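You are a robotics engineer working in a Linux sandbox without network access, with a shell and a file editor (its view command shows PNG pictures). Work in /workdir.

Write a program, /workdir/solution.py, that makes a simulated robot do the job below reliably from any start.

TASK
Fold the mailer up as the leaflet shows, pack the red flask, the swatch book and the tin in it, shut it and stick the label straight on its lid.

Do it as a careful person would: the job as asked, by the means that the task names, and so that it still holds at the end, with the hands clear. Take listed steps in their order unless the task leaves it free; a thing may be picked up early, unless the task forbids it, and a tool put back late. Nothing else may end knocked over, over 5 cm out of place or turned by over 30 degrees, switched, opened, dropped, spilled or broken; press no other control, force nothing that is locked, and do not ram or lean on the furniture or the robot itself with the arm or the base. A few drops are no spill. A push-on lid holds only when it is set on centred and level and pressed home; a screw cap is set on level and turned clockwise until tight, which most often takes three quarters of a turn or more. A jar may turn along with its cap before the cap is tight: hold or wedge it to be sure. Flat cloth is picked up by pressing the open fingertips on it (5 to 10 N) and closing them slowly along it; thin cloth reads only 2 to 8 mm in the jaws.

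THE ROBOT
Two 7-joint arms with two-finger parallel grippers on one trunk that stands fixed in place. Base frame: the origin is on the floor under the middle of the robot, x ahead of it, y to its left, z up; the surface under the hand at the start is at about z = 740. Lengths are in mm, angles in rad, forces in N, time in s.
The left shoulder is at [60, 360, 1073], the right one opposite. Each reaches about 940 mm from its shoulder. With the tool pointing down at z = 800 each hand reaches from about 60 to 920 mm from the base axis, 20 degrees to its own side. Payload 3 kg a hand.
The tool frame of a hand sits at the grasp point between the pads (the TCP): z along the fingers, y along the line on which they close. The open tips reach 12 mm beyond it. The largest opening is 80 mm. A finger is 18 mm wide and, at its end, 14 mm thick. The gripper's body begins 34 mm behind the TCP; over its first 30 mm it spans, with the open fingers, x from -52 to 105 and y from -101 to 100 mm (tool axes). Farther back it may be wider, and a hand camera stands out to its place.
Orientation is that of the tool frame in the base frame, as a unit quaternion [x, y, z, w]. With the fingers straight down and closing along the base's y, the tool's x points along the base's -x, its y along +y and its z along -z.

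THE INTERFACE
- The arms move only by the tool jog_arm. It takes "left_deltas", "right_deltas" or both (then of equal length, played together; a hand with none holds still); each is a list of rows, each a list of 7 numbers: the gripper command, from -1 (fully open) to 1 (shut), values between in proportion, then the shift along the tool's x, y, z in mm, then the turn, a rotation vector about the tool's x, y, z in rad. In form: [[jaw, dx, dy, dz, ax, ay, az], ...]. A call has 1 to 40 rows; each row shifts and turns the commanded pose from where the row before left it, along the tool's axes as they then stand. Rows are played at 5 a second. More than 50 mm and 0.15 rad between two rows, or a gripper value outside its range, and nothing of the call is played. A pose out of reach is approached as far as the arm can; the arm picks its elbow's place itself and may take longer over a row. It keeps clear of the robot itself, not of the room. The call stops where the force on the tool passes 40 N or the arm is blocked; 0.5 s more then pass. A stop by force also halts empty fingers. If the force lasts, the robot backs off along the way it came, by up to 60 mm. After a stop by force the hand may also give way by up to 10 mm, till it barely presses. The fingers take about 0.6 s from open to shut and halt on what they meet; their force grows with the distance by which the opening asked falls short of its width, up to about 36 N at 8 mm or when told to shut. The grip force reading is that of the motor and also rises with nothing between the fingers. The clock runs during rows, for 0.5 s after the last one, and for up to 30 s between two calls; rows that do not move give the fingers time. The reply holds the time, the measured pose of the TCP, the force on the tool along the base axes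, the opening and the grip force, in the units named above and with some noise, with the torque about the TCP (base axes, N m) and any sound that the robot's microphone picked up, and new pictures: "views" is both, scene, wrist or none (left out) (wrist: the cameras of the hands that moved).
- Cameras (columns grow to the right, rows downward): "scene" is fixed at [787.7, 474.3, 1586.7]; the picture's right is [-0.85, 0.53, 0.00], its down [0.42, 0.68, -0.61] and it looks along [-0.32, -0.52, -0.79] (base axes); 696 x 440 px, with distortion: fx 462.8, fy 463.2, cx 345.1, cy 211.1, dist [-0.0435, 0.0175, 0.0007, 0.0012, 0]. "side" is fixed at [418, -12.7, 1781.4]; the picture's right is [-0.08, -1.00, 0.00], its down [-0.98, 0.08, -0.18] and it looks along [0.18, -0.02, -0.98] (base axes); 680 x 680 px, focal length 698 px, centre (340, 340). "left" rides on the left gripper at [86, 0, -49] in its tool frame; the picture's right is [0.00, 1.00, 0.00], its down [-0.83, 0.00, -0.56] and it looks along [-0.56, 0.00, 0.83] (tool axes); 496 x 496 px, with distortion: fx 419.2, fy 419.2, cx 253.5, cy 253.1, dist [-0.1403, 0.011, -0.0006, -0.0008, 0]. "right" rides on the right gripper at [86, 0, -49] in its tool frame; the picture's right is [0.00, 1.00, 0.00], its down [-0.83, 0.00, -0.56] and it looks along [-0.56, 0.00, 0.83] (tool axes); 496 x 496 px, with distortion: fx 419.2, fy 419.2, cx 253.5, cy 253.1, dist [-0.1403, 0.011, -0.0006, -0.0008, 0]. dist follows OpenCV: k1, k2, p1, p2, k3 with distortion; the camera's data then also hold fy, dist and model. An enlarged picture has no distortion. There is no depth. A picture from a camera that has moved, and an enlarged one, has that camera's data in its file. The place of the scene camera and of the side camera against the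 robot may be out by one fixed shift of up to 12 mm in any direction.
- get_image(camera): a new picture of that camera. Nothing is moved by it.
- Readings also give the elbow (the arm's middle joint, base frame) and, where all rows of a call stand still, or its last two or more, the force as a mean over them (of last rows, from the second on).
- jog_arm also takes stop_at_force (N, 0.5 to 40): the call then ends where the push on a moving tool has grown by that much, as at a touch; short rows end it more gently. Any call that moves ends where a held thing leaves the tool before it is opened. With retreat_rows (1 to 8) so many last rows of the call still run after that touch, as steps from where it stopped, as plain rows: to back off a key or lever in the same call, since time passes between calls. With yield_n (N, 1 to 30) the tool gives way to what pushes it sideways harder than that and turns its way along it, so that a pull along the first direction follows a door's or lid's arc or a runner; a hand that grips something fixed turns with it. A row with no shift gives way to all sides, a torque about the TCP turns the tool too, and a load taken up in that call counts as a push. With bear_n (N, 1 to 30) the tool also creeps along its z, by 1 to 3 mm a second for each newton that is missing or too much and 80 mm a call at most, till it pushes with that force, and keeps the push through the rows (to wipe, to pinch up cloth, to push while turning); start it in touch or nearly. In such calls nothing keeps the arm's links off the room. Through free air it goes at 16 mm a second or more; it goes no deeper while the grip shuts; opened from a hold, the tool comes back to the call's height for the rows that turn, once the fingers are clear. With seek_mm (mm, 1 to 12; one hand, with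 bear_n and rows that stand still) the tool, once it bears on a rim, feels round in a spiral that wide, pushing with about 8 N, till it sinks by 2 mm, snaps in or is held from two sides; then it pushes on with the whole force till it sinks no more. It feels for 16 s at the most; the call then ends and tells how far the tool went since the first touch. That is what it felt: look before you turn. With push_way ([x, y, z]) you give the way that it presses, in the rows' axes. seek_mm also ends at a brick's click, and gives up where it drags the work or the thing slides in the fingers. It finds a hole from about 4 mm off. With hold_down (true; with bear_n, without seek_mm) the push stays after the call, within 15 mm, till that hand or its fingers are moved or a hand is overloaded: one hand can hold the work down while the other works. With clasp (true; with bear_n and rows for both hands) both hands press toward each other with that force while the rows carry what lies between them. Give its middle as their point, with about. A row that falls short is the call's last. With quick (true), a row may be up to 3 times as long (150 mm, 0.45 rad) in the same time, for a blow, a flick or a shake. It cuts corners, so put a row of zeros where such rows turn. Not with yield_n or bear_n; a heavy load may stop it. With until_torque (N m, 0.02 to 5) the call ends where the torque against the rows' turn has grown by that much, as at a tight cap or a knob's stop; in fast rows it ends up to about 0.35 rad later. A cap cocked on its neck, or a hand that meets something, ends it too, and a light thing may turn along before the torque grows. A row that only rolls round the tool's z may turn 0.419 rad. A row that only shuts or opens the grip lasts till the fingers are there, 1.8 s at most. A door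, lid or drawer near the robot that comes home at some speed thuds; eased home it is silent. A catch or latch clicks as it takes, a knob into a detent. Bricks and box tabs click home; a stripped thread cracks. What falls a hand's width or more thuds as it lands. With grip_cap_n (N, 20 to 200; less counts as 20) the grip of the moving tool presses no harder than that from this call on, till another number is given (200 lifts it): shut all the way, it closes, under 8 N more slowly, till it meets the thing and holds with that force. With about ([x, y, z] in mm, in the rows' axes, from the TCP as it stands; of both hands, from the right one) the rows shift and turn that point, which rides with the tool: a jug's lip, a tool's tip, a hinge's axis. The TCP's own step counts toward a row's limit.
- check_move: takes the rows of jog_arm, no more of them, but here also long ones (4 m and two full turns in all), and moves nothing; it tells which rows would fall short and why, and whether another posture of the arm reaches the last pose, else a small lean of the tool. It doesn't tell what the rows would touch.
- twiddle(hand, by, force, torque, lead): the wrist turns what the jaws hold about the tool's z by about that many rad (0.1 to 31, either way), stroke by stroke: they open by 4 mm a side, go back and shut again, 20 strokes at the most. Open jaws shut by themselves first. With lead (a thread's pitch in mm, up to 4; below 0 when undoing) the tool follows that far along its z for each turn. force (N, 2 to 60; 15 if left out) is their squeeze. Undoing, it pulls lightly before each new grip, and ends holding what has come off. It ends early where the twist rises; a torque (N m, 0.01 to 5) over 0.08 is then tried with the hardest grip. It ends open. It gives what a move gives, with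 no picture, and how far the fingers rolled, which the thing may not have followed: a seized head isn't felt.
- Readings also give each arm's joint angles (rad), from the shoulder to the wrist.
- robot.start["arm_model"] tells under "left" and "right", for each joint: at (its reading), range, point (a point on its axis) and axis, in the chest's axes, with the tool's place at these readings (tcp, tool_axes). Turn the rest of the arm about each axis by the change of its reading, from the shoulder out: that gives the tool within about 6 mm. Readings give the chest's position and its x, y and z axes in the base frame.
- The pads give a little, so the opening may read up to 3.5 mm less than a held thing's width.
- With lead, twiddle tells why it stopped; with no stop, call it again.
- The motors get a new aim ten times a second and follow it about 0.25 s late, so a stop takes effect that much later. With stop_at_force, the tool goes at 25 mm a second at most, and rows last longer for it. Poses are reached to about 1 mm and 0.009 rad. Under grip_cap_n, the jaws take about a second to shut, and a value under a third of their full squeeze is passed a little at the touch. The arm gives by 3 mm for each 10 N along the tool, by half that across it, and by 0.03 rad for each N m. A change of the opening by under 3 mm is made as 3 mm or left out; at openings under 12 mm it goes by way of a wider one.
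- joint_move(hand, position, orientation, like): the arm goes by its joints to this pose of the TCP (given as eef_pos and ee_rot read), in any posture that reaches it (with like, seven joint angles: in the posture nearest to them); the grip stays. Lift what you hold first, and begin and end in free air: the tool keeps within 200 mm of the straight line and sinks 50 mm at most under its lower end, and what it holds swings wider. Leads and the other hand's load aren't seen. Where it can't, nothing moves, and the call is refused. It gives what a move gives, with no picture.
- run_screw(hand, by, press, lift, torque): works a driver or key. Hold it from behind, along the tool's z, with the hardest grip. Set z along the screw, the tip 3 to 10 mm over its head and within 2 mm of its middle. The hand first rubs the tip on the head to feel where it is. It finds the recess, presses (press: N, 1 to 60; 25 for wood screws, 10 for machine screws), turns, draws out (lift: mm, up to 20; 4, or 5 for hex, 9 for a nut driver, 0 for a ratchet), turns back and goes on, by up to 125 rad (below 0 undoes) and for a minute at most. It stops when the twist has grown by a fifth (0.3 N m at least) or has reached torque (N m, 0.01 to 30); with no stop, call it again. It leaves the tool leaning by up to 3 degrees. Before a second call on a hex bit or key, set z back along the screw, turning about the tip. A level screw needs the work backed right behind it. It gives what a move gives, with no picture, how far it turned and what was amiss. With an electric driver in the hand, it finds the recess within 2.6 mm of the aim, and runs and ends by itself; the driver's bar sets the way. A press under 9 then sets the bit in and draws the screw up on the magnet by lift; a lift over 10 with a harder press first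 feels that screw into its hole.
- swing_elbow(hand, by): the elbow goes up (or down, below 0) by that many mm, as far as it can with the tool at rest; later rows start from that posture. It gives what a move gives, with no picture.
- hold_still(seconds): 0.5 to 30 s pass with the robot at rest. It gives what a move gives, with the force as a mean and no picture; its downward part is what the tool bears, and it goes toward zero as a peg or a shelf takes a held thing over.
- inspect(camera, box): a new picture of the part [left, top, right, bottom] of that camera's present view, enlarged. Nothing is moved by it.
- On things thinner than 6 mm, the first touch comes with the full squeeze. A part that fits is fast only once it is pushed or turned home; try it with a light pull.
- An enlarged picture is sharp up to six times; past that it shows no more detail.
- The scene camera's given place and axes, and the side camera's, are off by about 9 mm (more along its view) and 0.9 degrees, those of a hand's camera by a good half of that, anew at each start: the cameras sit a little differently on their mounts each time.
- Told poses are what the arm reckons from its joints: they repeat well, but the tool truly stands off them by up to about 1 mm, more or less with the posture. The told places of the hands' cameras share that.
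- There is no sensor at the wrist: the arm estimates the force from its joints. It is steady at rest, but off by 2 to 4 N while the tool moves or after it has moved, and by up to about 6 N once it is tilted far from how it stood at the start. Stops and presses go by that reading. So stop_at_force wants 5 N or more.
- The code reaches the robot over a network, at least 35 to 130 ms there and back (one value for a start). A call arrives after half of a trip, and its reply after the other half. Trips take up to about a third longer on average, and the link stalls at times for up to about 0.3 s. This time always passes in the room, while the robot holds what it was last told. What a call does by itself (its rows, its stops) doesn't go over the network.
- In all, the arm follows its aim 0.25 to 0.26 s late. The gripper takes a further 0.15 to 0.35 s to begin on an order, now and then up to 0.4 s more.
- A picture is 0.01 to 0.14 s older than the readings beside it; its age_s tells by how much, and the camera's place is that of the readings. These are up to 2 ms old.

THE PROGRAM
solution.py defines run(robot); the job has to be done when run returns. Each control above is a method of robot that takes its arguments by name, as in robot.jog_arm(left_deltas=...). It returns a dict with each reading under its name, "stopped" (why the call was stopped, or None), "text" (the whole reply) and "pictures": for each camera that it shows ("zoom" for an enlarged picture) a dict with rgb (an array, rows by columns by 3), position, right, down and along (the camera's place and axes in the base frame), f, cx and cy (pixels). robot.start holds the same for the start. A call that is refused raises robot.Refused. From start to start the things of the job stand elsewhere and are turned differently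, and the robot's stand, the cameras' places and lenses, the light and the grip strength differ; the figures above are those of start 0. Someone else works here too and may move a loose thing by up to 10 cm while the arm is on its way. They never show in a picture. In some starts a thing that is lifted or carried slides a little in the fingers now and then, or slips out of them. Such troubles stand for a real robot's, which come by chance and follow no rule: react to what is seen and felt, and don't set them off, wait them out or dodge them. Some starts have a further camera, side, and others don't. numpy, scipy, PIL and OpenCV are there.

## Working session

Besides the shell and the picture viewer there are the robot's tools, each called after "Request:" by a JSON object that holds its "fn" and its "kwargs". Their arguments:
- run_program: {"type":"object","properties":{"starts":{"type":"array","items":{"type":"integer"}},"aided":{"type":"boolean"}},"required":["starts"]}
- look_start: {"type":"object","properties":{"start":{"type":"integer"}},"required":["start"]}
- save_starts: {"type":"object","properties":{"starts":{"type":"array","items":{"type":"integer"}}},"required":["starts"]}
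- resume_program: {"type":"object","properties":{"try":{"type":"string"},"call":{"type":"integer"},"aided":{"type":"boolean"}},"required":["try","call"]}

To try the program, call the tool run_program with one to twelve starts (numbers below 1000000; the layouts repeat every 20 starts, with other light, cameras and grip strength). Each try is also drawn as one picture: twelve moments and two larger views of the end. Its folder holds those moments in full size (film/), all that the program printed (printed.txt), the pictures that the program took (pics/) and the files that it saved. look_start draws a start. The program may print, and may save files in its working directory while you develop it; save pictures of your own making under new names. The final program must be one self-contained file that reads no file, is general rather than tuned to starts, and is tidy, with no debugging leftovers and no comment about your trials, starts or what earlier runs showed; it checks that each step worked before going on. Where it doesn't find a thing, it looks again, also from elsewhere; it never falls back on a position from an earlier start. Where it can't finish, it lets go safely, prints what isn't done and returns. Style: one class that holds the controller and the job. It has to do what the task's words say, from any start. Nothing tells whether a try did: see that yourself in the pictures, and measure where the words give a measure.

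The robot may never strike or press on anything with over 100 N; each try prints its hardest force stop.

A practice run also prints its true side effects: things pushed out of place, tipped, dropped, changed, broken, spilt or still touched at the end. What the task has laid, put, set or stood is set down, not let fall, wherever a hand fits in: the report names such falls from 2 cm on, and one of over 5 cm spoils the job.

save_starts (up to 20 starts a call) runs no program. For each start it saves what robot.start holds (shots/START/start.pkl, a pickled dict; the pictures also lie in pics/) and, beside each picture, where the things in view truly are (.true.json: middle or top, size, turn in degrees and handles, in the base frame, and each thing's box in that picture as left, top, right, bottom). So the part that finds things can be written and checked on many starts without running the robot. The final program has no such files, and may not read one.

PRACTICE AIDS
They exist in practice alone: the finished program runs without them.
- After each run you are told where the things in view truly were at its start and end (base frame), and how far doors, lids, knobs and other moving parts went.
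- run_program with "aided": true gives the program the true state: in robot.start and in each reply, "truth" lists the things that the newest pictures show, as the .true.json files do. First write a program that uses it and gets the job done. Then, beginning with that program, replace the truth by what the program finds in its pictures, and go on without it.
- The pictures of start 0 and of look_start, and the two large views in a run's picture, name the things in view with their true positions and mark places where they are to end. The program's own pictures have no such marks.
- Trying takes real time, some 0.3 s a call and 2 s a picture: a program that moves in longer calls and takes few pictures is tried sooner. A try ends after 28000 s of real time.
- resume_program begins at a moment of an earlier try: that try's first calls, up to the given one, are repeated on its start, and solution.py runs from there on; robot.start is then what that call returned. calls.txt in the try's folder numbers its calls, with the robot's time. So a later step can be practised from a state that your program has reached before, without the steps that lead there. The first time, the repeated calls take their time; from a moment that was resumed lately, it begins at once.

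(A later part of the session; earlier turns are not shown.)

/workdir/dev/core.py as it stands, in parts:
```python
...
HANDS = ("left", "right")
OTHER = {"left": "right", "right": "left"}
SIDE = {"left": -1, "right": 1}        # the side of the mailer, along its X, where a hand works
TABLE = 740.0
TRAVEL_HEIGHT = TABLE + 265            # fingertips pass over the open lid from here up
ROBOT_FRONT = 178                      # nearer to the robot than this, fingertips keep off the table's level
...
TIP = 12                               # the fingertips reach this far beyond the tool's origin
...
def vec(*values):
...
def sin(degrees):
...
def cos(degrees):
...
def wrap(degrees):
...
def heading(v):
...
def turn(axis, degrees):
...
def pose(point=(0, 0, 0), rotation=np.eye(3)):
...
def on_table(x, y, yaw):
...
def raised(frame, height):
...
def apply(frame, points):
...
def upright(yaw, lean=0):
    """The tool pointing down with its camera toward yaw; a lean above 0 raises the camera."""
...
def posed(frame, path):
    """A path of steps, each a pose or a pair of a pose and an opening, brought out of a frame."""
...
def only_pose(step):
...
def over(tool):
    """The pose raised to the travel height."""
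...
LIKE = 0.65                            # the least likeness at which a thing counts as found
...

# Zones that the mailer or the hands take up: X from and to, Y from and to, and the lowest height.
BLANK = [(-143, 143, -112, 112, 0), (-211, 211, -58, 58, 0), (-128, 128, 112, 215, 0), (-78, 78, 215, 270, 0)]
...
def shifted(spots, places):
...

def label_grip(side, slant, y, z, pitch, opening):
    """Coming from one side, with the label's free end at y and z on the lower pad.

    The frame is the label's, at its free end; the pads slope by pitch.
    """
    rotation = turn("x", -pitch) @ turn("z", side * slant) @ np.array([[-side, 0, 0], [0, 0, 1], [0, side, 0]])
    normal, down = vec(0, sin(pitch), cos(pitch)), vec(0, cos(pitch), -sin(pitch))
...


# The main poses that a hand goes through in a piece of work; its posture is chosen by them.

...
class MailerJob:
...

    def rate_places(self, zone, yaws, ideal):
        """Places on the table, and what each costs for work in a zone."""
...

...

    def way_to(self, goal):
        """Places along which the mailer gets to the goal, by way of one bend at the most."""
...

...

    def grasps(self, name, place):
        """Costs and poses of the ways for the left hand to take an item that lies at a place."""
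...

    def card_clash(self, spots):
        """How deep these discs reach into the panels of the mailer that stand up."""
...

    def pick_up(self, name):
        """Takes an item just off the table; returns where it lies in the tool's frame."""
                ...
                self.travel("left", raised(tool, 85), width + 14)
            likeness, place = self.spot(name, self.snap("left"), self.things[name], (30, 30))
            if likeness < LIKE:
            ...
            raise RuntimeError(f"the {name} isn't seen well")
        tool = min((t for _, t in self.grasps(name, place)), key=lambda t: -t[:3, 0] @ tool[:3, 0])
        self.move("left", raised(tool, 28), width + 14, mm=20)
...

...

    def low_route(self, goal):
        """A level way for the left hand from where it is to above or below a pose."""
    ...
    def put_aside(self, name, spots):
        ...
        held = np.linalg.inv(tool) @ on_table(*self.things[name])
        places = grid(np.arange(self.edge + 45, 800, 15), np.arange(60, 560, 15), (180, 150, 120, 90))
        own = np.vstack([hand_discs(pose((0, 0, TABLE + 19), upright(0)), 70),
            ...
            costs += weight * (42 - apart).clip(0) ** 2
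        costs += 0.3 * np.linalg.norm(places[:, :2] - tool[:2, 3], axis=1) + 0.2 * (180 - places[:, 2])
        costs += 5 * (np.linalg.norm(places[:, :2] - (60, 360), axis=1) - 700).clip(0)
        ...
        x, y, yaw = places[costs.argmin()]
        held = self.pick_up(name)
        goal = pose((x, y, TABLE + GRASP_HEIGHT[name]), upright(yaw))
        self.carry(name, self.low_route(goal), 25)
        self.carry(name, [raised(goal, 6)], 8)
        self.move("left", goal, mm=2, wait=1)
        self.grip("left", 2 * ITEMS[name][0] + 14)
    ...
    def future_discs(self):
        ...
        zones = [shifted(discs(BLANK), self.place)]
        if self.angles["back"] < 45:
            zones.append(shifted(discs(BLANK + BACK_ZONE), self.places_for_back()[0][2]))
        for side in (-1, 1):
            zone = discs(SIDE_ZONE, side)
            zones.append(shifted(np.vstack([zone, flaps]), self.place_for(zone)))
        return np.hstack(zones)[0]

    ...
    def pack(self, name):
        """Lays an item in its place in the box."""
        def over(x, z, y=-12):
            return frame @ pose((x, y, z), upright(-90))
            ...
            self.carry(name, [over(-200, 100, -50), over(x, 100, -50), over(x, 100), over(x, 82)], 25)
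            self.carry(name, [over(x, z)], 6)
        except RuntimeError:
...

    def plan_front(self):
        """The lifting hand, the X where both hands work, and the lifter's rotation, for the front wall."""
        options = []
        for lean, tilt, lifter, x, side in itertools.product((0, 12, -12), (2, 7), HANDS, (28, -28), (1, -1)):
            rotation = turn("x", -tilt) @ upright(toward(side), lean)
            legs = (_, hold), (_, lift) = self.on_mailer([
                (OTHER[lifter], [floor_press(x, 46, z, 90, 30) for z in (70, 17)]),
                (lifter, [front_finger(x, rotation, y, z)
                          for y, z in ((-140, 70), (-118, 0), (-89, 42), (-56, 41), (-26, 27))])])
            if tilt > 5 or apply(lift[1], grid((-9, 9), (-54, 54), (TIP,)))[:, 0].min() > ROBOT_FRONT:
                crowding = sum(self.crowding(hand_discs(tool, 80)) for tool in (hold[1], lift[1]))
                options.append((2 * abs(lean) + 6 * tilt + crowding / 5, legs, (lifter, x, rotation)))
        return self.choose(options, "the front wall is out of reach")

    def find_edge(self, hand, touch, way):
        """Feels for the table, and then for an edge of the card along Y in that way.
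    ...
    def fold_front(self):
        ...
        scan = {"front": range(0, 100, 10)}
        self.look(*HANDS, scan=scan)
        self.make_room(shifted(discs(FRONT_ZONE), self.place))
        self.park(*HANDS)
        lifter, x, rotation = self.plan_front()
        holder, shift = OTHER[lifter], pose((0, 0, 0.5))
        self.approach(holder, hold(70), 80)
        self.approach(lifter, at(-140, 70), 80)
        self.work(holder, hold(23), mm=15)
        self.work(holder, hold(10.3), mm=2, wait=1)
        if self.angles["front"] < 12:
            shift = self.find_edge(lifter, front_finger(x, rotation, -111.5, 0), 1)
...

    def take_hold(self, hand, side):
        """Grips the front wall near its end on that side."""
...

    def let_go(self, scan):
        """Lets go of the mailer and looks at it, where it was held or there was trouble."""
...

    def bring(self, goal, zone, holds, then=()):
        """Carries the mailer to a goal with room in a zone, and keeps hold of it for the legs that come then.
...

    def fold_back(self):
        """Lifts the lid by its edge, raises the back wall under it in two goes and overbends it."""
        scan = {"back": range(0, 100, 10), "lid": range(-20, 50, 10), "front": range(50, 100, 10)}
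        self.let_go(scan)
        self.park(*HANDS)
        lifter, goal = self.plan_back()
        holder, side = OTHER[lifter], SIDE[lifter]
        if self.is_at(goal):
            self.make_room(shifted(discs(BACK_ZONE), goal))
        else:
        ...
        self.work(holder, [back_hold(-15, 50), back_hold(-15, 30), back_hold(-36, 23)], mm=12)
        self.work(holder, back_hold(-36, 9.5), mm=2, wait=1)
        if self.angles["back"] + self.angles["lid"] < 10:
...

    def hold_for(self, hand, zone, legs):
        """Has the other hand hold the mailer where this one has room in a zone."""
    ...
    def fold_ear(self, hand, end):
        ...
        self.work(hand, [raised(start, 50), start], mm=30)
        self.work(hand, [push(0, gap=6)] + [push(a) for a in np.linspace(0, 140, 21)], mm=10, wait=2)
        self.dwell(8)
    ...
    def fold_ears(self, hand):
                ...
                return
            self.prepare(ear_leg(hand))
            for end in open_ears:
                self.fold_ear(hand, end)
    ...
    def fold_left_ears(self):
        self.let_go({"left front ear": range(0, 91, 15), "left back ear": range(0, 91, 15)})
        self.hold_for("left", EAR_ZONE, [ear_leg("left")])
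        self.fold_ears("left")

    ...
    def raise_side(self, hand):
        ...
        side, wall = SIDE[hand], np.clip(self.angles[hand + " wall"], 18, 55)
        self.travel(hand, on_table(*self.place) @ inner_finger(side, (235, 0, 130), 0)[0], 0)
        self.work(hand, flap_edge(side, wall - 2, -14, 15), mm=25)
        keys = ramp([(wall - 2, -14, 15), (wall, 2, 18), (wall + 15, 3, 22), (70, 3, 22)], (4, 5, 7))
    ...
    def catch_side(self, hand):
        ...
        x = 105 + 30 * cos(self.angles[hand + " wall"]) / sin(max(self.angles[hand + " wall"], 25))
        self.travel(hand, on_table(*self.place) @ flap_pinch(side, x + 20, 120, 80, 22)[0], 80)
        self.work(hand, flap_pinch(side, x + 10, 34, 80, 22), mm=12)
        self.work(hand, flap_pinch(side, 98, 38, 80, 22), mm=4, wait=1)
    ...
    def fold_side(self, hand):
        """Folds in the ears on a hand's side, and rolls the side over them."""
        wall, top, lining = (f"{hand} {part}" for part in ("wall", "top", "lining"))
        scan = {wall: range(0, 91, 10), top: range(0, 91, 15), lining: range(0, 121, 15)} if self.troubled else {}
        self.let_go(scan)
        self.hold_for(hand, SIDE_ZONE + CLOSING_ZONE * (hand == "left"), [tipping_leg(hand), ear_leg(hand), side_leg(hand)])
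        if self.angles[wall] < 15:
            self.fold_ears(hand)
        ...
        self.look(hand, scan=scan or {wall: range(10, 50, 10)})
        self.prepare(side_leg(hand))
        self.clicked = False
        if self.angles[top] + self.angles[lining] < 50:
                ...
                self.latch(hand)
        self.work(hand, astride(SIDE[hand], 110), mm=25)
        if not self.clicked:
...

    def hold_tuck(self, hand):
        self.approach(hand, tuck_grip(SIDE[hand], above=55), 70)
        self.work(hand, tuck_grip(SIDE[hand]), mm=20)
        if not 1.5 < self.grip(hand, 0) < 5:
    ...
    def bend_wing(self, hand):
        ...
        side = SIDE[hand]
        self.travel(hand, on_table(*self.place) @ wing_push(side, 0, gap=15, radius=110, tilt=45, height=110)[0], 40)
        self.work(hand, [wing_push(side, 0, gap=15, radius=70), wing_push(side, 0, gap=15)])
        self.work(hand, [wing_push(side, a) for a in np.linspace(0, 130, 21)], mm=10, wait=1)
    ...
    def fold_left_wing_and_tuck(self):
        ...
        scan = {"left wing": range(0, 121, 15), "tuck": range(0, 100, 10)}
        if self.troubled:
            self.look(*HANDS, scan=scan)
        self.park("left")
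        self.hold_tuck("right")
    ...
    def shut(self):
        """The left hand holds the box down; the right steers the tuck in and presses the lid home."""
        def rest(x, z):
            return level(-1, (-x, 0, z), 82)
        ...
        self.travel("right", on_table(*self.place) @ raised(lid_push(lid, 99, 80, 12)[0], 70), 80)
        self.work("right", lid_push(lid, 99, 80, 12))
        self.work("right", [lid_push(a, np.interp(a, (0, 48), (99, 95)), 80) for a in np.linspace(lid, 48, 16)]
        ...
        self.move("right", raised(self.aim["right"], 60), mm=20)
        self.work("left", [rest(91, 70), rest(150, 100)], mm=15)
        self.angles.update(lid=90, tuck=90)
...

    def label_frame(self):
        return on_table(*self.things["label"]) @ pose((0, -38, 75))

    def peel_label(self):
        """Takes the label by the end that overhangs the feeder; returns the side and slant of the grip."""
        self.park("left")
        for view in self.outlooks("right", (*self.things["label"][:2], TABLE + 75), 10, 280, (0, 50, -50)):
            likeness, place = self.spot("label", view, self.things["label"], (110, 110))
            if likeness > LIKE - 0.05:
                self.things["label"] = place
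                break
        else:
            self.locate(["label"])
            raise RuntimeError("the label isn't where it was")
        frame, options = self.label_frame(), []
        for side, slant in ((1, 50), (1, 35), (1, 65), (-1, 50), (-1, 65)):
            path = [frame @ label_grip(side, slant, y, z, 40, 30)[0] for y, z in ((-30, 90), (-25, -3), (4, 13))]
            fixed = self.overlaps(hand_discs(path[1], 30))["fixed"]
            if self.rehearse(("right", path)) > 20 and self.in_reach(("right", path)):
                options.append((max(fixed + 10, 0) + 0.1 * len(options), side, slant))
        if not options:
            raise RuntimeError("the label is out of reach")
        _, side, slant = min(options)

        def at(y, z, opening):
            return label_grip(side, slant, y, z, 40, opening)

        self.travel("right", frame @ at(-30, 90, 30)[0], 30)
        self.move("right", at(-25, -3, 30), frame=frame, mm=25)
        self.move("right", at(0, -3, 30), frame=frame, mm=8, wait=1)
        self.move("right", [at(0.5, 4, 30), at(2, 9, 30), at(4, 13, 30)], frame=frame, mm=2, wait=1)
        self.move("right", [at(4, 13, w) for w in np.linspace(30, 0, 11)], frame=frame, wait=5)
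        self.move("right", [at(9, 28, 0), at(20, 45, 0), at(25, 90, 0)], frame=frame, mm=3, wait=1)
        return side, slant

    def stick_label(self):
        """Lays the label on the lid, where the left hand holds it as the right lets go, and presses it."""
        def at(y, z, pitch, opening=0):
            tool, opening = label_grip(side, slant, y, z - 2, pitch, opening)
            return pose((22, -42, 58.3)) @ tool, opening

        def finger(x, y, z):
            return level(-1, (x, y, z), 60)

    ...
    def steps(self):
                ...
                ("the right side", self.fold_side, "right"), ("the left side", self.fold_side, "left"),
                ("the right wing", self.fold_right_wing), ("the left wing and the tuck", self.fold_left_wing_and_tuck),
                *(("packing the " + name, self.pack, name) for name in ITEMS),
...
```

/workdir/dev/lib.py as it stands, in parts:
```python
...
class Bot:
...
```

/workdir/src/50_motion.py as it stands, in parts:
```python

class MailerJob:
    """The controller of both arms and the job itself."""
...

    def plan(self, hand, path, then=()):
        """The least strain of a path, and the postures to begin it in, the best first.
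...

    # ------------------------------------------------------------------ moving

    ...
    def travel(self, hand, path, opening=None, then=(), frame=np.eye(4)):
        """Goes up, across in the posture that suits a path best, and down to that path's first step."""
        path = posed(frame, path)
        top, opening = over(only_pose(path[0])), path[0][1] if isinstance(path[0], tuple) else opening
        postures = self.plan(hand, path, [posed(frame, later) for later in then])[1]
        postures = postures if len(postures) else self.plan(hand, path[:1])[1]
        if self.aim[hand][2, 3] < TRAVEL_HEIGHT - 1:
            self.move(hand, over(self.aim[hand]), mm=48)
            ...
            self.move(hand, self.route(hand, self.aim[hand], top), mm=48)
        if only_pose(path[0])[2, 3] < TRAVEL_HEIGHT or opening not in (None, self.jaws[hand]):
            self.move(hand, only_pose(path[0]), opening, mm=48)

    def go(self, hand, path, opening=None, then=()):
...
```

```bash
cd /workdir; python - <<'EOF'
import re
def sub(f, a, b, n=1):
    s=open(f).read(); assert s.count(a)>=1, (f,a); assert n!=1 or s.count(a)==1,(f,a,s.count(a)); open(f,'w').write(s.replace(a,b))
def cutrep(f, a, b, new):
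    s=open(f).read(); i=s.index(a); j=s.index(b,i) if b else len(s); open(f,'w').write(s[:i]+new+s[j:])

# ---- motion
cutrep('src/50_motion.py','    def plan(self','    # ------------------------------------------------------------------ moving','''    def plan(self, hand, path, then=(), frame=np.eye(4)):
        """The least strain of a path, and the postures to begin it in, the best first.

        then lists paths that the other hand takes while this one stays at the end of its own.
        """
        starts, ends, strains = self.rehearse(hand, posed(frame, path), self.posture(OTHER[hand]))
        strains = strains[:, 0] + 2 * np.abs(starts - self.posture(hand)).max(axis=1) + 3 * np.abs(starts[:, 2])
        for later in then:
            if np.isfinite(strains).any():
                strains += self.rehearse(OTHER[hand], posed(frame, later), ends)[2].min(axis=0, initial=np.inf)
        return strains.min(initial=np.inf), starts[np.argsort(strains)[:np.isfinite(strains).sum()]]

    def choose(self, options, failure):
        """The best choice among options (cost, works, choice), a work being what plan takes.

        After trouble, the next best get a chance.
        """
        best, choice = np.inf, None
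        for cost, works, option in sorted(options, key=lambda option: option[0]):
            cost += self.troubled * np.random.uniform(0, 40)
            for done, work in enumerate(works):
                cost += self.plan(*work)[0] if cost + 6 * (len(works) - done) < best else np.inf
            if cost < best:
                best, choice = cost, option
        if choice is None:
            raise RuntimeError(failure)
        return choice

''')
sub('src/50_motion.py','''        path = posed(frame, path)
        top, opening = over(only_pose(path[0])), path[0][1] if isinstance(path[0], tuple) else opening
        postures = self.plan(hand, path, [posed(frame, later) for later in then])[1]
        postures = postures if len(postures) else self.plan(hand, path[:1])[1]
''','''        postures, first = self.plan(hand, path, then, frame)[1], posed(frame, path)[0]
        postures = postures if len(postures) else self.plan(hand, [first])[1]
        first, opening = first if isinstance(first, tuple) else (first, opening)
        top = over(first)
''')
sub('src/50_motion.py','''        if only_pose(path[0])[2, 3] < TRAVEL_HEIGHT or opening not in (None, self.jaws[hand]):
            self.move(hand, only_pose(path[0]), opening, mm=48)
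''','''        if first[2, 3] < TRAVEL_HEIGHT or opening not in (None, self.jaws[hand]):
            self.move(hand, first, opening, mm=48)
''')

# ---- poses
cutrep('src/45_poses.py','# The main poses that a hand','class MailerJob','''def label_lay(slant, y, z, pitch, opening=0):
    """The same grip over the lid of the shut box."""
    return posed(pose((22, -42, 56.3)), label_grip(slant, y, z, pitch, opening))[0]


def label_press(x, y, z):
    return level(-1, (x, y, z), 60)


def box_rest(x, z):
    """The left hand's fingers lying on the left side of the box."""
    return level(-1, (-x, 0, z), 82)


# The main poses that a hand goes through in a piece of work; its posture is chosen by them.

def back_paths(side):
    return ([back_hold(-25, 100), back_hold(-36, 17)],
            [raised(tuck_edge(side, 0, 0, 0, -12), 60), tuck_edge(side, 0, 0, 0, 0), lid_swing(6, 222),
             *map(lid_swing, (35, 70, 88, 102, 70, 40)), behind_lid(240, 30), behind_lid(136, 10),
             back_push(100), back_push(155)])


def ear_start(side, end, wall):
    return ear_push(side, end, wall, 0, gap=6, radius=66 if end > 0 else 42)[0]


def ear_path(side, end):
    return [raised(ear_start(side, end, 80), 50)] + [ear_push(side, end, 80, angle) for angle in (0, 40, 90, 140)]


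def tipping_path(side):
    return [tipped(side, angle) @ wall_grip(-side, -57.7, 36) for angle in (0, 30, 62, 30, 0)]


def side_path(side):
    return [inner_finger(side, (235, 0, 130), 0), flap_edge(side, 22, -14, 15), flap_edge(side, 70, 3, 22),
            flap_pinch(side, 102, 46, 56, 22), flap_pinch(side, 97, 27, 28, -8), astride(side, 25)]


def wing_path(side):
    return [wing_push(side, 0, gap=15, radius=110, tilt=45, height=110), wing_push(side, 0, gap=15, radius=70),
            wing_push(side, 80), wing_push(side, 161, 14.4)]


def tuck_path(side):
    return [tuck_grip(side, above=55), *[tuck_grip(side, 72), tuck_push(122)] * (side > 0), tuck_grip(side)]


def shutting_paths():
    return ([box_rest(130, 90), box_rest(91, 58)],
            [raised(lid_push(-13, 99, 80, 12)[0], 70), lid_push(0, 99, 80), lid_push(48, 95, 56), lid_push(90, 62, 56)])


def label_paths(slant):
    return ([label_lay(slant, 21, 110, 40), label_lay(slant, 21, 52, 40), label_lay(slant, -80, 120, 40),
             label_lay(slant, 12.5, 22, 60)], [label_press(-80, 14, 130), label_press(14, 14, 58)])


''')
sub('src/45_poses.py','''def label_grip(side, slant, y, z, pitch, opening):
    """Coming from one side, with the label's free end at y and z on the lower pad.
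''','''def label_grip(slant, y, z, pitch, opening):
    """Coming at a slant from the right, with the label's free end at y and z on the lower pad.
''')
sub('src/45_poses.py','''turn("z", side * slant) @ np.array([[-side, 0, 0], [0, 0, 1], [0, side, 0]])''','''turn("z", slant) @ np.array([[-1, 0, 0], [0, 0, 1], [0, 1, 0]])''')

# ---- plan
cutrep('src/70_plan.py','    def rate_places','    def way_to','''    def best_places(self, zone, ideal, spread):
        """Pairs of a cost and a place, turned by up to spread, for work in a zone: the best first, none alike."""
        yaws = ideal[2] + spread * np.linspace(-1, 1, 7)
        places = np.vstack([grid(np.arange(380, 681, 12), np.arange(-160, 261, 12), yaws), self.place])
        places[-1, 2] = ideal[2] + np.clip(wrap(self.place[2] - ideal[2]), -spread, spread)
        way = np.linalg.norm((places - self.place)[:, :2], axis=1) + 2 * np.abs(wrap(places[:, 2] - self.place[2]))
        costs = (self.crowding(shifted(np.vstack([zone, self.card_discs(8)]), places))
                 + self.overhang(places, grid((-93, 93), (-57, 57)), 25)
                 + 0.002 * (((places - ideal) * (1, 0.7, 5)) ** 2).sum(axis=1) + 0.2 * way + 20 * (way > 4))
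        best = []
        for _ in range(40):
            best.append((costs.min(), places[costs.argmin()]))
            costs[np.abs((places - best[-1][1]) * (1, 1, 3)).max(axis=1) < 35] = np.inf
        return best

    def places_for_back(self, hand):
        return self.best_places(discs(BACK_ZONE), vec(470, -50 * SIDE[hand], -90 - 42 * SIDE[hand]), 33)

    def plan_back(self):
        """The lifting hand and the place of the mailer for raising the back wall."""
        options = []
        for hand in HANDS:
            hold, lift = back_paths(SIDE[hand])
            options += [(cost, [(OTHER[hand], hold, [lift], on_table(*place))], (hand, place))
                        for cost, place in self.places_for_back(hand)]
        return self.choose(options, "there is no place for raising the back wall")

    def place_for(self, zone, works):
        """Where the mailer has to lie, with its lid away from the robot, for works in a zone."""
        return self.choose([(cost, [(*work, on_table(*place)) for work in works], place)
                            for cost, place in self.best_places(zone, WORK_PLACE, 21)],
                           "there is no place for the work")

''')
sub('src/40_zones.py','''# Zones that''','''WORK_PLACE = vec(550, 20, -90)         # where both arms reach all of the box best

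# Zones that''')

# ---- fold
cutrep('src/80_fold.py','    def plan_front','    def find_edge','''    def plan_front(self):
        """The lifting hand, the X where both hands work, the lifter's rotation, and both paths."""
        frame, options = on_table(*self.place), []
        for lean, tilt, lifter, x, side in itertools.product((0, 12, -12), (2, 7), HANDS, (28, -28), (1, -1)):
            rotation = turn("x", -tilt) @ upright(toward(side), lean)
            hold = [floor_press(x, 46, z, 90, 30) for z in (70, 17)]
            lift = [front_finger(x, rotation, y, z) for y, z in ((-140, 70), (-118, 0), (-89, 42), (-26, 27))]
            if tilt > 5 or apply(frame @ lift[1], grid((-9, 9), (-54, 54), (TIP,)))[:, 0].min() > ROBOT_FRONT:
                crowding = sum(self.crowding(hand_discs(frame @ tool, 80)) for tool in (hold[1], lift[1]))
                options.append((2 * abs(lean) + 6 * tilt + crowding / 5, [(OTHER[lifter], hold, [lift], frame)],
                                (lifter, x, rotation, hold, lift)))
        return self.choose(options, "the front wall is out of reach")

''')
sub('src/80_fold.py','''        lifter, x, rotation = self.plan_front()
        holder, shift = OTHER[lifter], pose((0, 0, 0.5))
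        self.approach(holder, hold(70), 80)
        self.approach(lifter, at(-140, 70), 80)
        self.work(holder, hold(23), mm=15)
        self.work(holder, hold(10.3), mm=2, wait=1)
''','''        lifter, x, rotation, holding, lifting = self.plan_front()
        holder, shift = OTHER[lifter], pose((0, 0, 0.5))
        self.approach(holder, holding, 80, [lifting])
        self.work(holder, hold(30), mm=20)
        self.approach(lifter, lifting, 80)
        self.work(holder, hold(23), mm=15)
        self.work(holder, hold(10.3), mm=2, wait=1)
''')
cutrep('src/80_fold.py','    def take_hold','    def let_go','''    def take_hold(self, hand, side, path, then):
        """Grips the front wall near its end on that side, in a posture that suits the paths to come."""
        top = -56.5 - 28 * cos(self.angles["front"])
        self.approach(hand, [wall_grip(side, top, 130, 88), *path], 50, then)
        self.work(hand, wall_grip(side, top, 36), mm=15)
        self.work(hand, [(wall_grip(side, -57.7, 36), 20)], mm=3)
        if not 1.5 < self.grip(hand, 0) < 5:
            raise RuntimeError("the front wall isn't in the fingers")
        self.holder, self.angles["front"] = hand, 88

''')
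cutrep('src/80_fold.py','    def bring','    def fold_back','''    def bring(self, goal, zone, holds, after=(), then=()):
        """Carries the mailer to a goal with room in a zone, and keeps hold of it.

        holds lists the hands and the sides that may be gripped.  At the goal, that hand will take the path
        after, and the other hand the paths then.
        """
        def carried(side, places):
            return [on_table(*place) @ wall_grip(side, -57.7, 39) for place in [self.place, *places]]

        way = self.way_to(goal)
        self.make_room(np.vstack([*shifted(self.card_discs(3), way), shifted(zone, goal)[0]]))
        self.park(*HANDS)
        here, there, options = on_table(*self.place), on_table(*goal), []
        then = [posed(np.linalg.inv(here) @ there, later) for later in then]
        for rank, (hand, side) in enumerate(holds):
            path = posed(np.linalg.inv(here), carried(side, way[1::3]) + posed(there, list(after)))
            options.append((10 * rank, [(hand, path, then, here)], (hand, side, path)))
        hand, side, path = self.choose(options, "the mailer can't be carried there")
        self.take_hold(hand, side, path, then)
        if not self.is_at(goal):
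            self.move(hand, carried(side, way), mm=15, rad=0.08, loaded=True)
            self.place = np.r_[goal[:2], wrap(goal[2])]
            self.work(hand, wall_grip(side, -57.7, 36), mm=2, wait=1)

    def set_at(self, goal, zone, scan):
        """Leaves the mailer standing free at a goal, with room in a zone."""
        if self.is_at(goal):
            self.make_room(shifted(zone, goal))
        else:
            self.bring(goal, zone, sorted(itertools.product(HANDS, (-1, 1)), key=lambda hold: (
                hold[1] * SIDE[hold[0]] * sin(self.place[2] + wrap(goal[2] - self.place[2]) / 2))))
            self.let_go(scan)
        self.park(*HANDS)

''')
cutrep('src/80_fold.py','''        if self.is_at(goal):
            self.make_room(shifted(discs(BACK_ZONE), goal))''','''        self.work(holder, back_hold(-36, 9.5)''','''        self.set_at(goal, discs(BACK_ZONE), scan)
        holding, lifting = back_paths(side)
        self.approach(holder, holding, 80, [lifting])
        self.work(holder, [back_hold(-15, 50), back_hold(-15, 30)], mm=12)
        self.approach(lifter, lifting, 0)
        self.work(holder, back_hold(-36, 23), mm=12)
''')
cutrep('src/80_fold.py','    def hold_for','''        self.work(hand, [push(0, gap=6)] + ''','''    def hold_for(self, hand, zone, after, then):
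        """Has the other hand hold the mailer where this one has room in a zone and reaches the paths then."""
        spots, holder = discs(zone, SIDE[hand]), OTHER[hand]
        self.park(*HANDS)
        self.bring(self.place_for(spots, [(holder, after, then)]), spots, [(holder, SIDE[holder])], after, then)

    def fold_ear(self, hand, end):
        side, name = SIDE[hand], "back" if end > 0 else "front"

        def push(angle, **options):
            return ear_push(side, end, self.angles[name], angle, **options)[0]

        start = ear_start(side, end, self.angles[name])
        self.work(hand, [raised(start, 50), start], mm=30)
''')
sub('src/80_fold.py','''            self.prepare(ear_leg(hand))
''','''            self.go(hand, [step for end in open_ears for step in ear_path(SIDE[hand], end)], 80)
''')
sub('src/80_fold.py','''        self.hold_for("left", EAR_ZONE, [ear_leg("left")])
''','''        self.hold_for("left", EAR_ZONE, tipping_path(-1)[:1], [ear_path(-1, -1) + ear_path(-1, 1)])
''')
sub('src/80_fold.py','''        self.travel(hand, on_table(*self.place) @ inner_finger(side, (235, 0, 130), 0)[0], 0)
''','''        self.go(hand, side_path(side))
''')
sub('src/80_fold.py','''        self.travel(hand, on_table(*self.place) @ flap_pinch(side, x + 20, 120, 80, 22)[0], 80)
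''','''        self.go(hand, [flap_pinch(side, x + 20, 120, 80, 22), *side_path(side)[3:]])
''')
sub('src/80_fold.py','''        self.hold_for(hand, SIDE_ZONE + CLOSING_ZONE * (hand == "left"), [tipping_leg(hand), ear_leg(hand), side_leg(hand)])
''','''        self.hold_for(hand, SIDE_ZONE, tipping_path(side), [ear_path(side, -1) + ear_path(side, 1), side_path(side)])
''')
sub('src/80_fold.py','''        self.prepare(side_leg(hand))
''','')
sub('src/80_fold.py','''        wall, top, lining = (f"{hand} {part}" for part in ("wall", "top", "lining"))
''','''        side, (wall, top, lining) = SIDE[hand], (f"{hand} {part}" for part in ("wall", "top", "lining"))
''')
sub('src/80_fold.py','astride(SIDE[hand], 110)','astride(side, 110)')

# ---- close
cutrep('src/85_close.py','    def hold_tuck','''        self.work(hand, tuck_grip(SIDE[hand]), mm=20)''','''    def place_box(self):
        """Sets the box where the hands reach its lid for all that is left to do."""
        self.let_go({})
        self.park(*HANDS)
        (rest, push), (lay, press) = shutting_paths(), label_paths(50)
        works = [("right", lay, [press]), ("right", tuck_path(1), [wing_path(-1)]),
                 ("left", tuck_path(-1), [wing_path(1)]), ("left", rest, [push])]
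        self.set_at(self.place_for(discs(CLOSING_ZONE), works), discs(CLOSING_ZONE), {})

    def hold_tuck(self, hand):
        self.approach(hand, tuck_path(SIDE[hand]), 70, [wing_path(-SIDE[hand])])
''')
sub('src/85_close.py','''        self.travel(hand, on_table(*self.place) @ wing_push(side, 0, gap=15, radius=110, tilt=45, height=110)[0], 40)
''','''        self.go(hand, wing_path(side), then=[tuck_path(1)] * (hand == "left"))
''')
sub('src/85_close.py','''        self.look(*HANDS, scan=scan)
        if self.angles["right wing"] < 75:
            self.park("right")''','''        self.let_go(scan)
        if self.angles["right wing"] < 75:
            self.park("right")''')
sub('src/85_close.py','''        if self.troubled:
            self.look(*HANDS, scan=scan)
        self.park("left")''','''        self.let_go(scan)
        self.park("left")''')
cutrep('src/85_close.py','        def rest(x, z):','''        self.work("right", lid_push(lid, 99, 80, 12))''','''        scan, (resting, pushing) = {"lid": range(-20, 101, 10)}, shutting_paths()
        self.look(*HANDS, scan=scan)
        self.park("right")
        self.approach("left", resting, 60, [pushing])
        self.work("left", box_rest(91, 68))
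        lid = self.angles["lid"]
        self.go("right", [raised(lid_push(lid, 99, 80, 12)[0], 70), *pushing[1:]], 80)
        self.work("left", box_rest(91, 52), mm=1.5, wait=2)
''')
sub('src/85_close.py','[rest(91, 70), rest(150, 100)]','[box_rest(91, 70), box_rest(150, 100)]')
cutrep('src/85_close.py','    def label_frame',None,'''    def peel_label(self):
        """Takes the label by the end that overhangs the feeder; returns the slant of the grip."""
        def at(y, z, opening=30):
            return label_grip(slant, y, z, 40, opening)

        self.park("left")
        for view in self.outlooks("right", (*self.things["label"][:2], TABLE + 75), 10, 280, (0, 50, -50)):
            likeness, place = self.spot("label", view, self.things["label"], (110, 110))
            if likeness > LIKE - 0.05:
                self.things["label"] = place
                break
        else:
            self.locate(["label"])
            raise RuntimeError("the label isn't where it was")
        frame, options = on_table(*place) @ pose((0, -38, 75)), []
        for slant in (50, 35, 65):
            path, (lay, press) = [at(-30, 90), at(-25, -3), at(4, 13)], label_paths(slant)
            options.append((abs(slant - 50) * 3 + 3 * max(self.overlaps(hand_discs(frame @ path[1][0], 30))["fixed"] + 10, 0) ** 2,
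                            [("right", path, (), frame), ("right", lay, [press], on_table(*self.place))], (slant, path)))
        slant, path = self.choose(options, "the label is out of reach")
        self.travel("right", path, frame=frame)
        self.move("right", at(-25, -3), frame=frame, mm=25)
        self.move("right", at(0, -3), frame=frame, mm=8, wait=1)
        self.move("right", [at(0.5, 4), at(2, 9), at(4, 13)], frame=frame, mm=2, wait=1)
        self.move("right", [at(4, 13, w) for w in np.linspace(30, 0, 11)], frame=frame, wait=5)
        self.move("right", [at(9, 28, 0), at(20, 45, 0), at(25, 90, 0)], frame=frame, mm=3, wait=1)
        return slant

    def stick_label(self):
        """Lays the label on the lid, where the left hand holds it as the right lets go, and presses it."""
        def at(*key):
            return label_lay(slant, *key)

        slant = self.peel_label()
        laying, pressing = label_paths(slant)
        self.go("right", laying, then=[pressing])
        self.work("right", at(21, 62, 40), mm=20)
        keys = ((21, 52, 40), (16, 45, 42), (12, 38, 46), (10.5, 31, 52), (11, 25, 58), (12.5, 22, 60))
        self.work("right", [at(*key) for key in keys], mm=2, wait=3)
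        self.go("left", pressing, 0)
        self.work("left", [label_press(-10, 14, 75), label_press(14, 14, 63)], mm=20)
        self.work("left", label_press(14, 14, 55), mm=1.5, wait=3)
        self.work("right", [at(12.5, 22, 60, w) for w in np.linspace(0, 16, 5)], wait=3)
        self.work("right", [at(0, 20, 60, 16), at(-12, 20, 60, 16)], mm=2, wait=3)
        self.work("right", [at(-40, 40, 60, 16), at(-80, 120, 40, 16)], mm=12)
        self.park("right")
        for y in (-22, 0, 24):
            self.move("left", raised(self.aim["left"], 14), mm=3)
            self.work("left", label_press(22, y, 66), mm=8)
            self.work("left", label_press(22, y, 55), mm=1.5, wait=3)
        self.move("left", raised(self.aim["left"], 25), mm=3)
        self.park("left")
''')
sub('src/90_job.py','''                ("the right wing", self.fold_right_wing), ("the left''','''                ("placing the box", self.place_box), ("the right wing", self.fold_right_wing),
                ("the left''')

# ---- items
cutrep('src/75_items.py','    def grasps','    def card_clash','''    def grasps(self, name):
        """Costs and poses of the ways for the left hand to take an item."""
        (x, y, yaw), options = self.things[name], []
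        for angle in range(0, 360, 30 if name == "tin" else 180):
            tool = on_table(x, y, yaw + 90 + angle) @ pose((12 * (name != "tin"), 0, GRASP_HEIGHT[name]), upright(0))
            spots = hand_discs(tool, 2 * ITEMS[name][0] + 14)
            cost = sum((0.5 if other in ITEMS else 3) * max(depth + 6, 0) ** 2
                       for other, depth in self.overlaps(spots).items() if other != name)
            options.append((cost + 3 * self.card_clash(spots) ** 2 + 15 * (name == "red flask" and angle > 0)
                            + 0.05 * abs(wrap(heading(tool[:3, 0]) - 160)), tool))
        return options

''')
cutrep('src/75_items.py','    def pick_up','''            likeness, place = self.spot(name, self.snap("left"), self.things[name], (30, 30))''','''    def pick_up(self, name, onward):
        """Takes an item just off the table; returns where it lies in the tool's frame.

        onward lists the poses that it is to be carried through.
        """
        def path(tool):
            return [raised(tool, 85), tool, *self.low_route(raised(tool, 26), onward[0]), *onward]

        width = 2 * ITEMS[name][0]
        self.park("right")
        for _ in range(4):
            tool = self.choose([(cost, [("left", path(tool))], tool) for cost, tool in self.grasps(name)],
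                               f"the {name} is out of reach")
            self.travel("left", path(tool), width + 14)
''')
sub('src/75_items.py','self.grasps(name, place)), key','self.grasps(name)), key')
cutrep('src/75_items.py','    def low_route','''        places = grid(np.arange(self.edge + 45''','''    def low_route(self, start, goal):
        """A level way for the left hand from a pose to above or below another."""
        return [raised(tool, start[2, 3] - tool[2, 3]) for tool in self.route("left", start, goal)]

    def put_aside(self, name, spots):
        """Moves an item to a free place, away from these discs and from where the mailer will be."""
        others = {other: place for other, place in self.things.items() if other != name}
''')
sub('src/75_items.py','places[:, :2] - tool[:2, 3]','places[:, :2] - kept[name][:2]')
sub('src/75_items.py','''        held = self.pick_up(name)
        goal = pose((x, y, TABLE + GRASP_HEIGHT[name]), upright(yaw))
        self.carry(name, self.low_route(goal), 25)
''','''        goal = pose((x, y, TABLE + GRASP_HEIGHT[name]), upright(yaw))
        held = self.pick_up(name, [goal])
        self.carry(name, self.low_route(self.aim["left"], goal), 25)
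''')
cutrep('src/75_items.py','''        if self.angles["back"] < 45:''','''        return np.hstack(zones)''','''        if self.angles["back"] < 45:
            _, place = min((self.places_for_back(hand)[0] for hand in HANDS), key=lambda option: option[0])
            zones.append(shifted(discs(BLANK + BACK_ZONE), place))
        for zone in (discs(SIDE_ZONE, side) for side in (-1, 1)):
            zones.append(shifted(np.vstack([zone, flaps]), self.best_places(zone, WORK_PLACE, 21)[0][1]))
''')
cutrep('src/75_items.py','''        self.pick_up(name)
        self.things.pop(name)''','''            self.carry(name, [over(x, z)], 6)''','''        start = apply(np.linalg.inv(frame), (*self.things[name][:2], 0))
        onward = [over(min(start[0], -230), 45, start[1]), over(-230, 45, -50), over(-200, 100, -50),
                  over(x, 100, -50), over(x, 100), over(x, 82)]
        self.pick_up(name, onward)
        self.things.pop(name)
        try:
            self.carry(name, self.low_route(self.aim["left"], onward[0]) + onward[1:2], 25)
            self.carry(name, onward[2:], 25)
''')
sub('src/75_items.py','def over(x, z, y=-12):','def at(x, z, y=-12):')
s=open('src/75_items.py').read(); s=re.sub(r'\bover\(','at(',s); open('src/75_items.py','w').write(s)
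EOF
dev/mk; python -m pyflakes dev/core.py 2>/dev/null || python -c "import sys; sys.path.insert(0,'dev'); import core"
```

```text
Traceback (most recent call last):
  File "<stdin>", line 53, in <module>
  File "<stdin>", line 5, in cutrep
ValueError: substring not found
```

```bash
ls -t /tmp/bash_jobs.$UID/ | head -3; d=/tmp/bash_jobs.$UID/$(ls -t /tmp/bash_jobs.$UID/ | sed -n 2p); ls -la $d; grep -l "def place_box" -r /tmp/bash_jobs.$UID 2>/dev/null | head
```

```text
279ee3a73d29
total 12
drwx------ 3 agent agent 4096 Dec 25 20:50 .
drwxrwxrwt 4 root  root  4096 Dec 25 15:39 ..
drwx------ 2 agent agent 4096 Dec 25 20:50 279ee3a73d29
```

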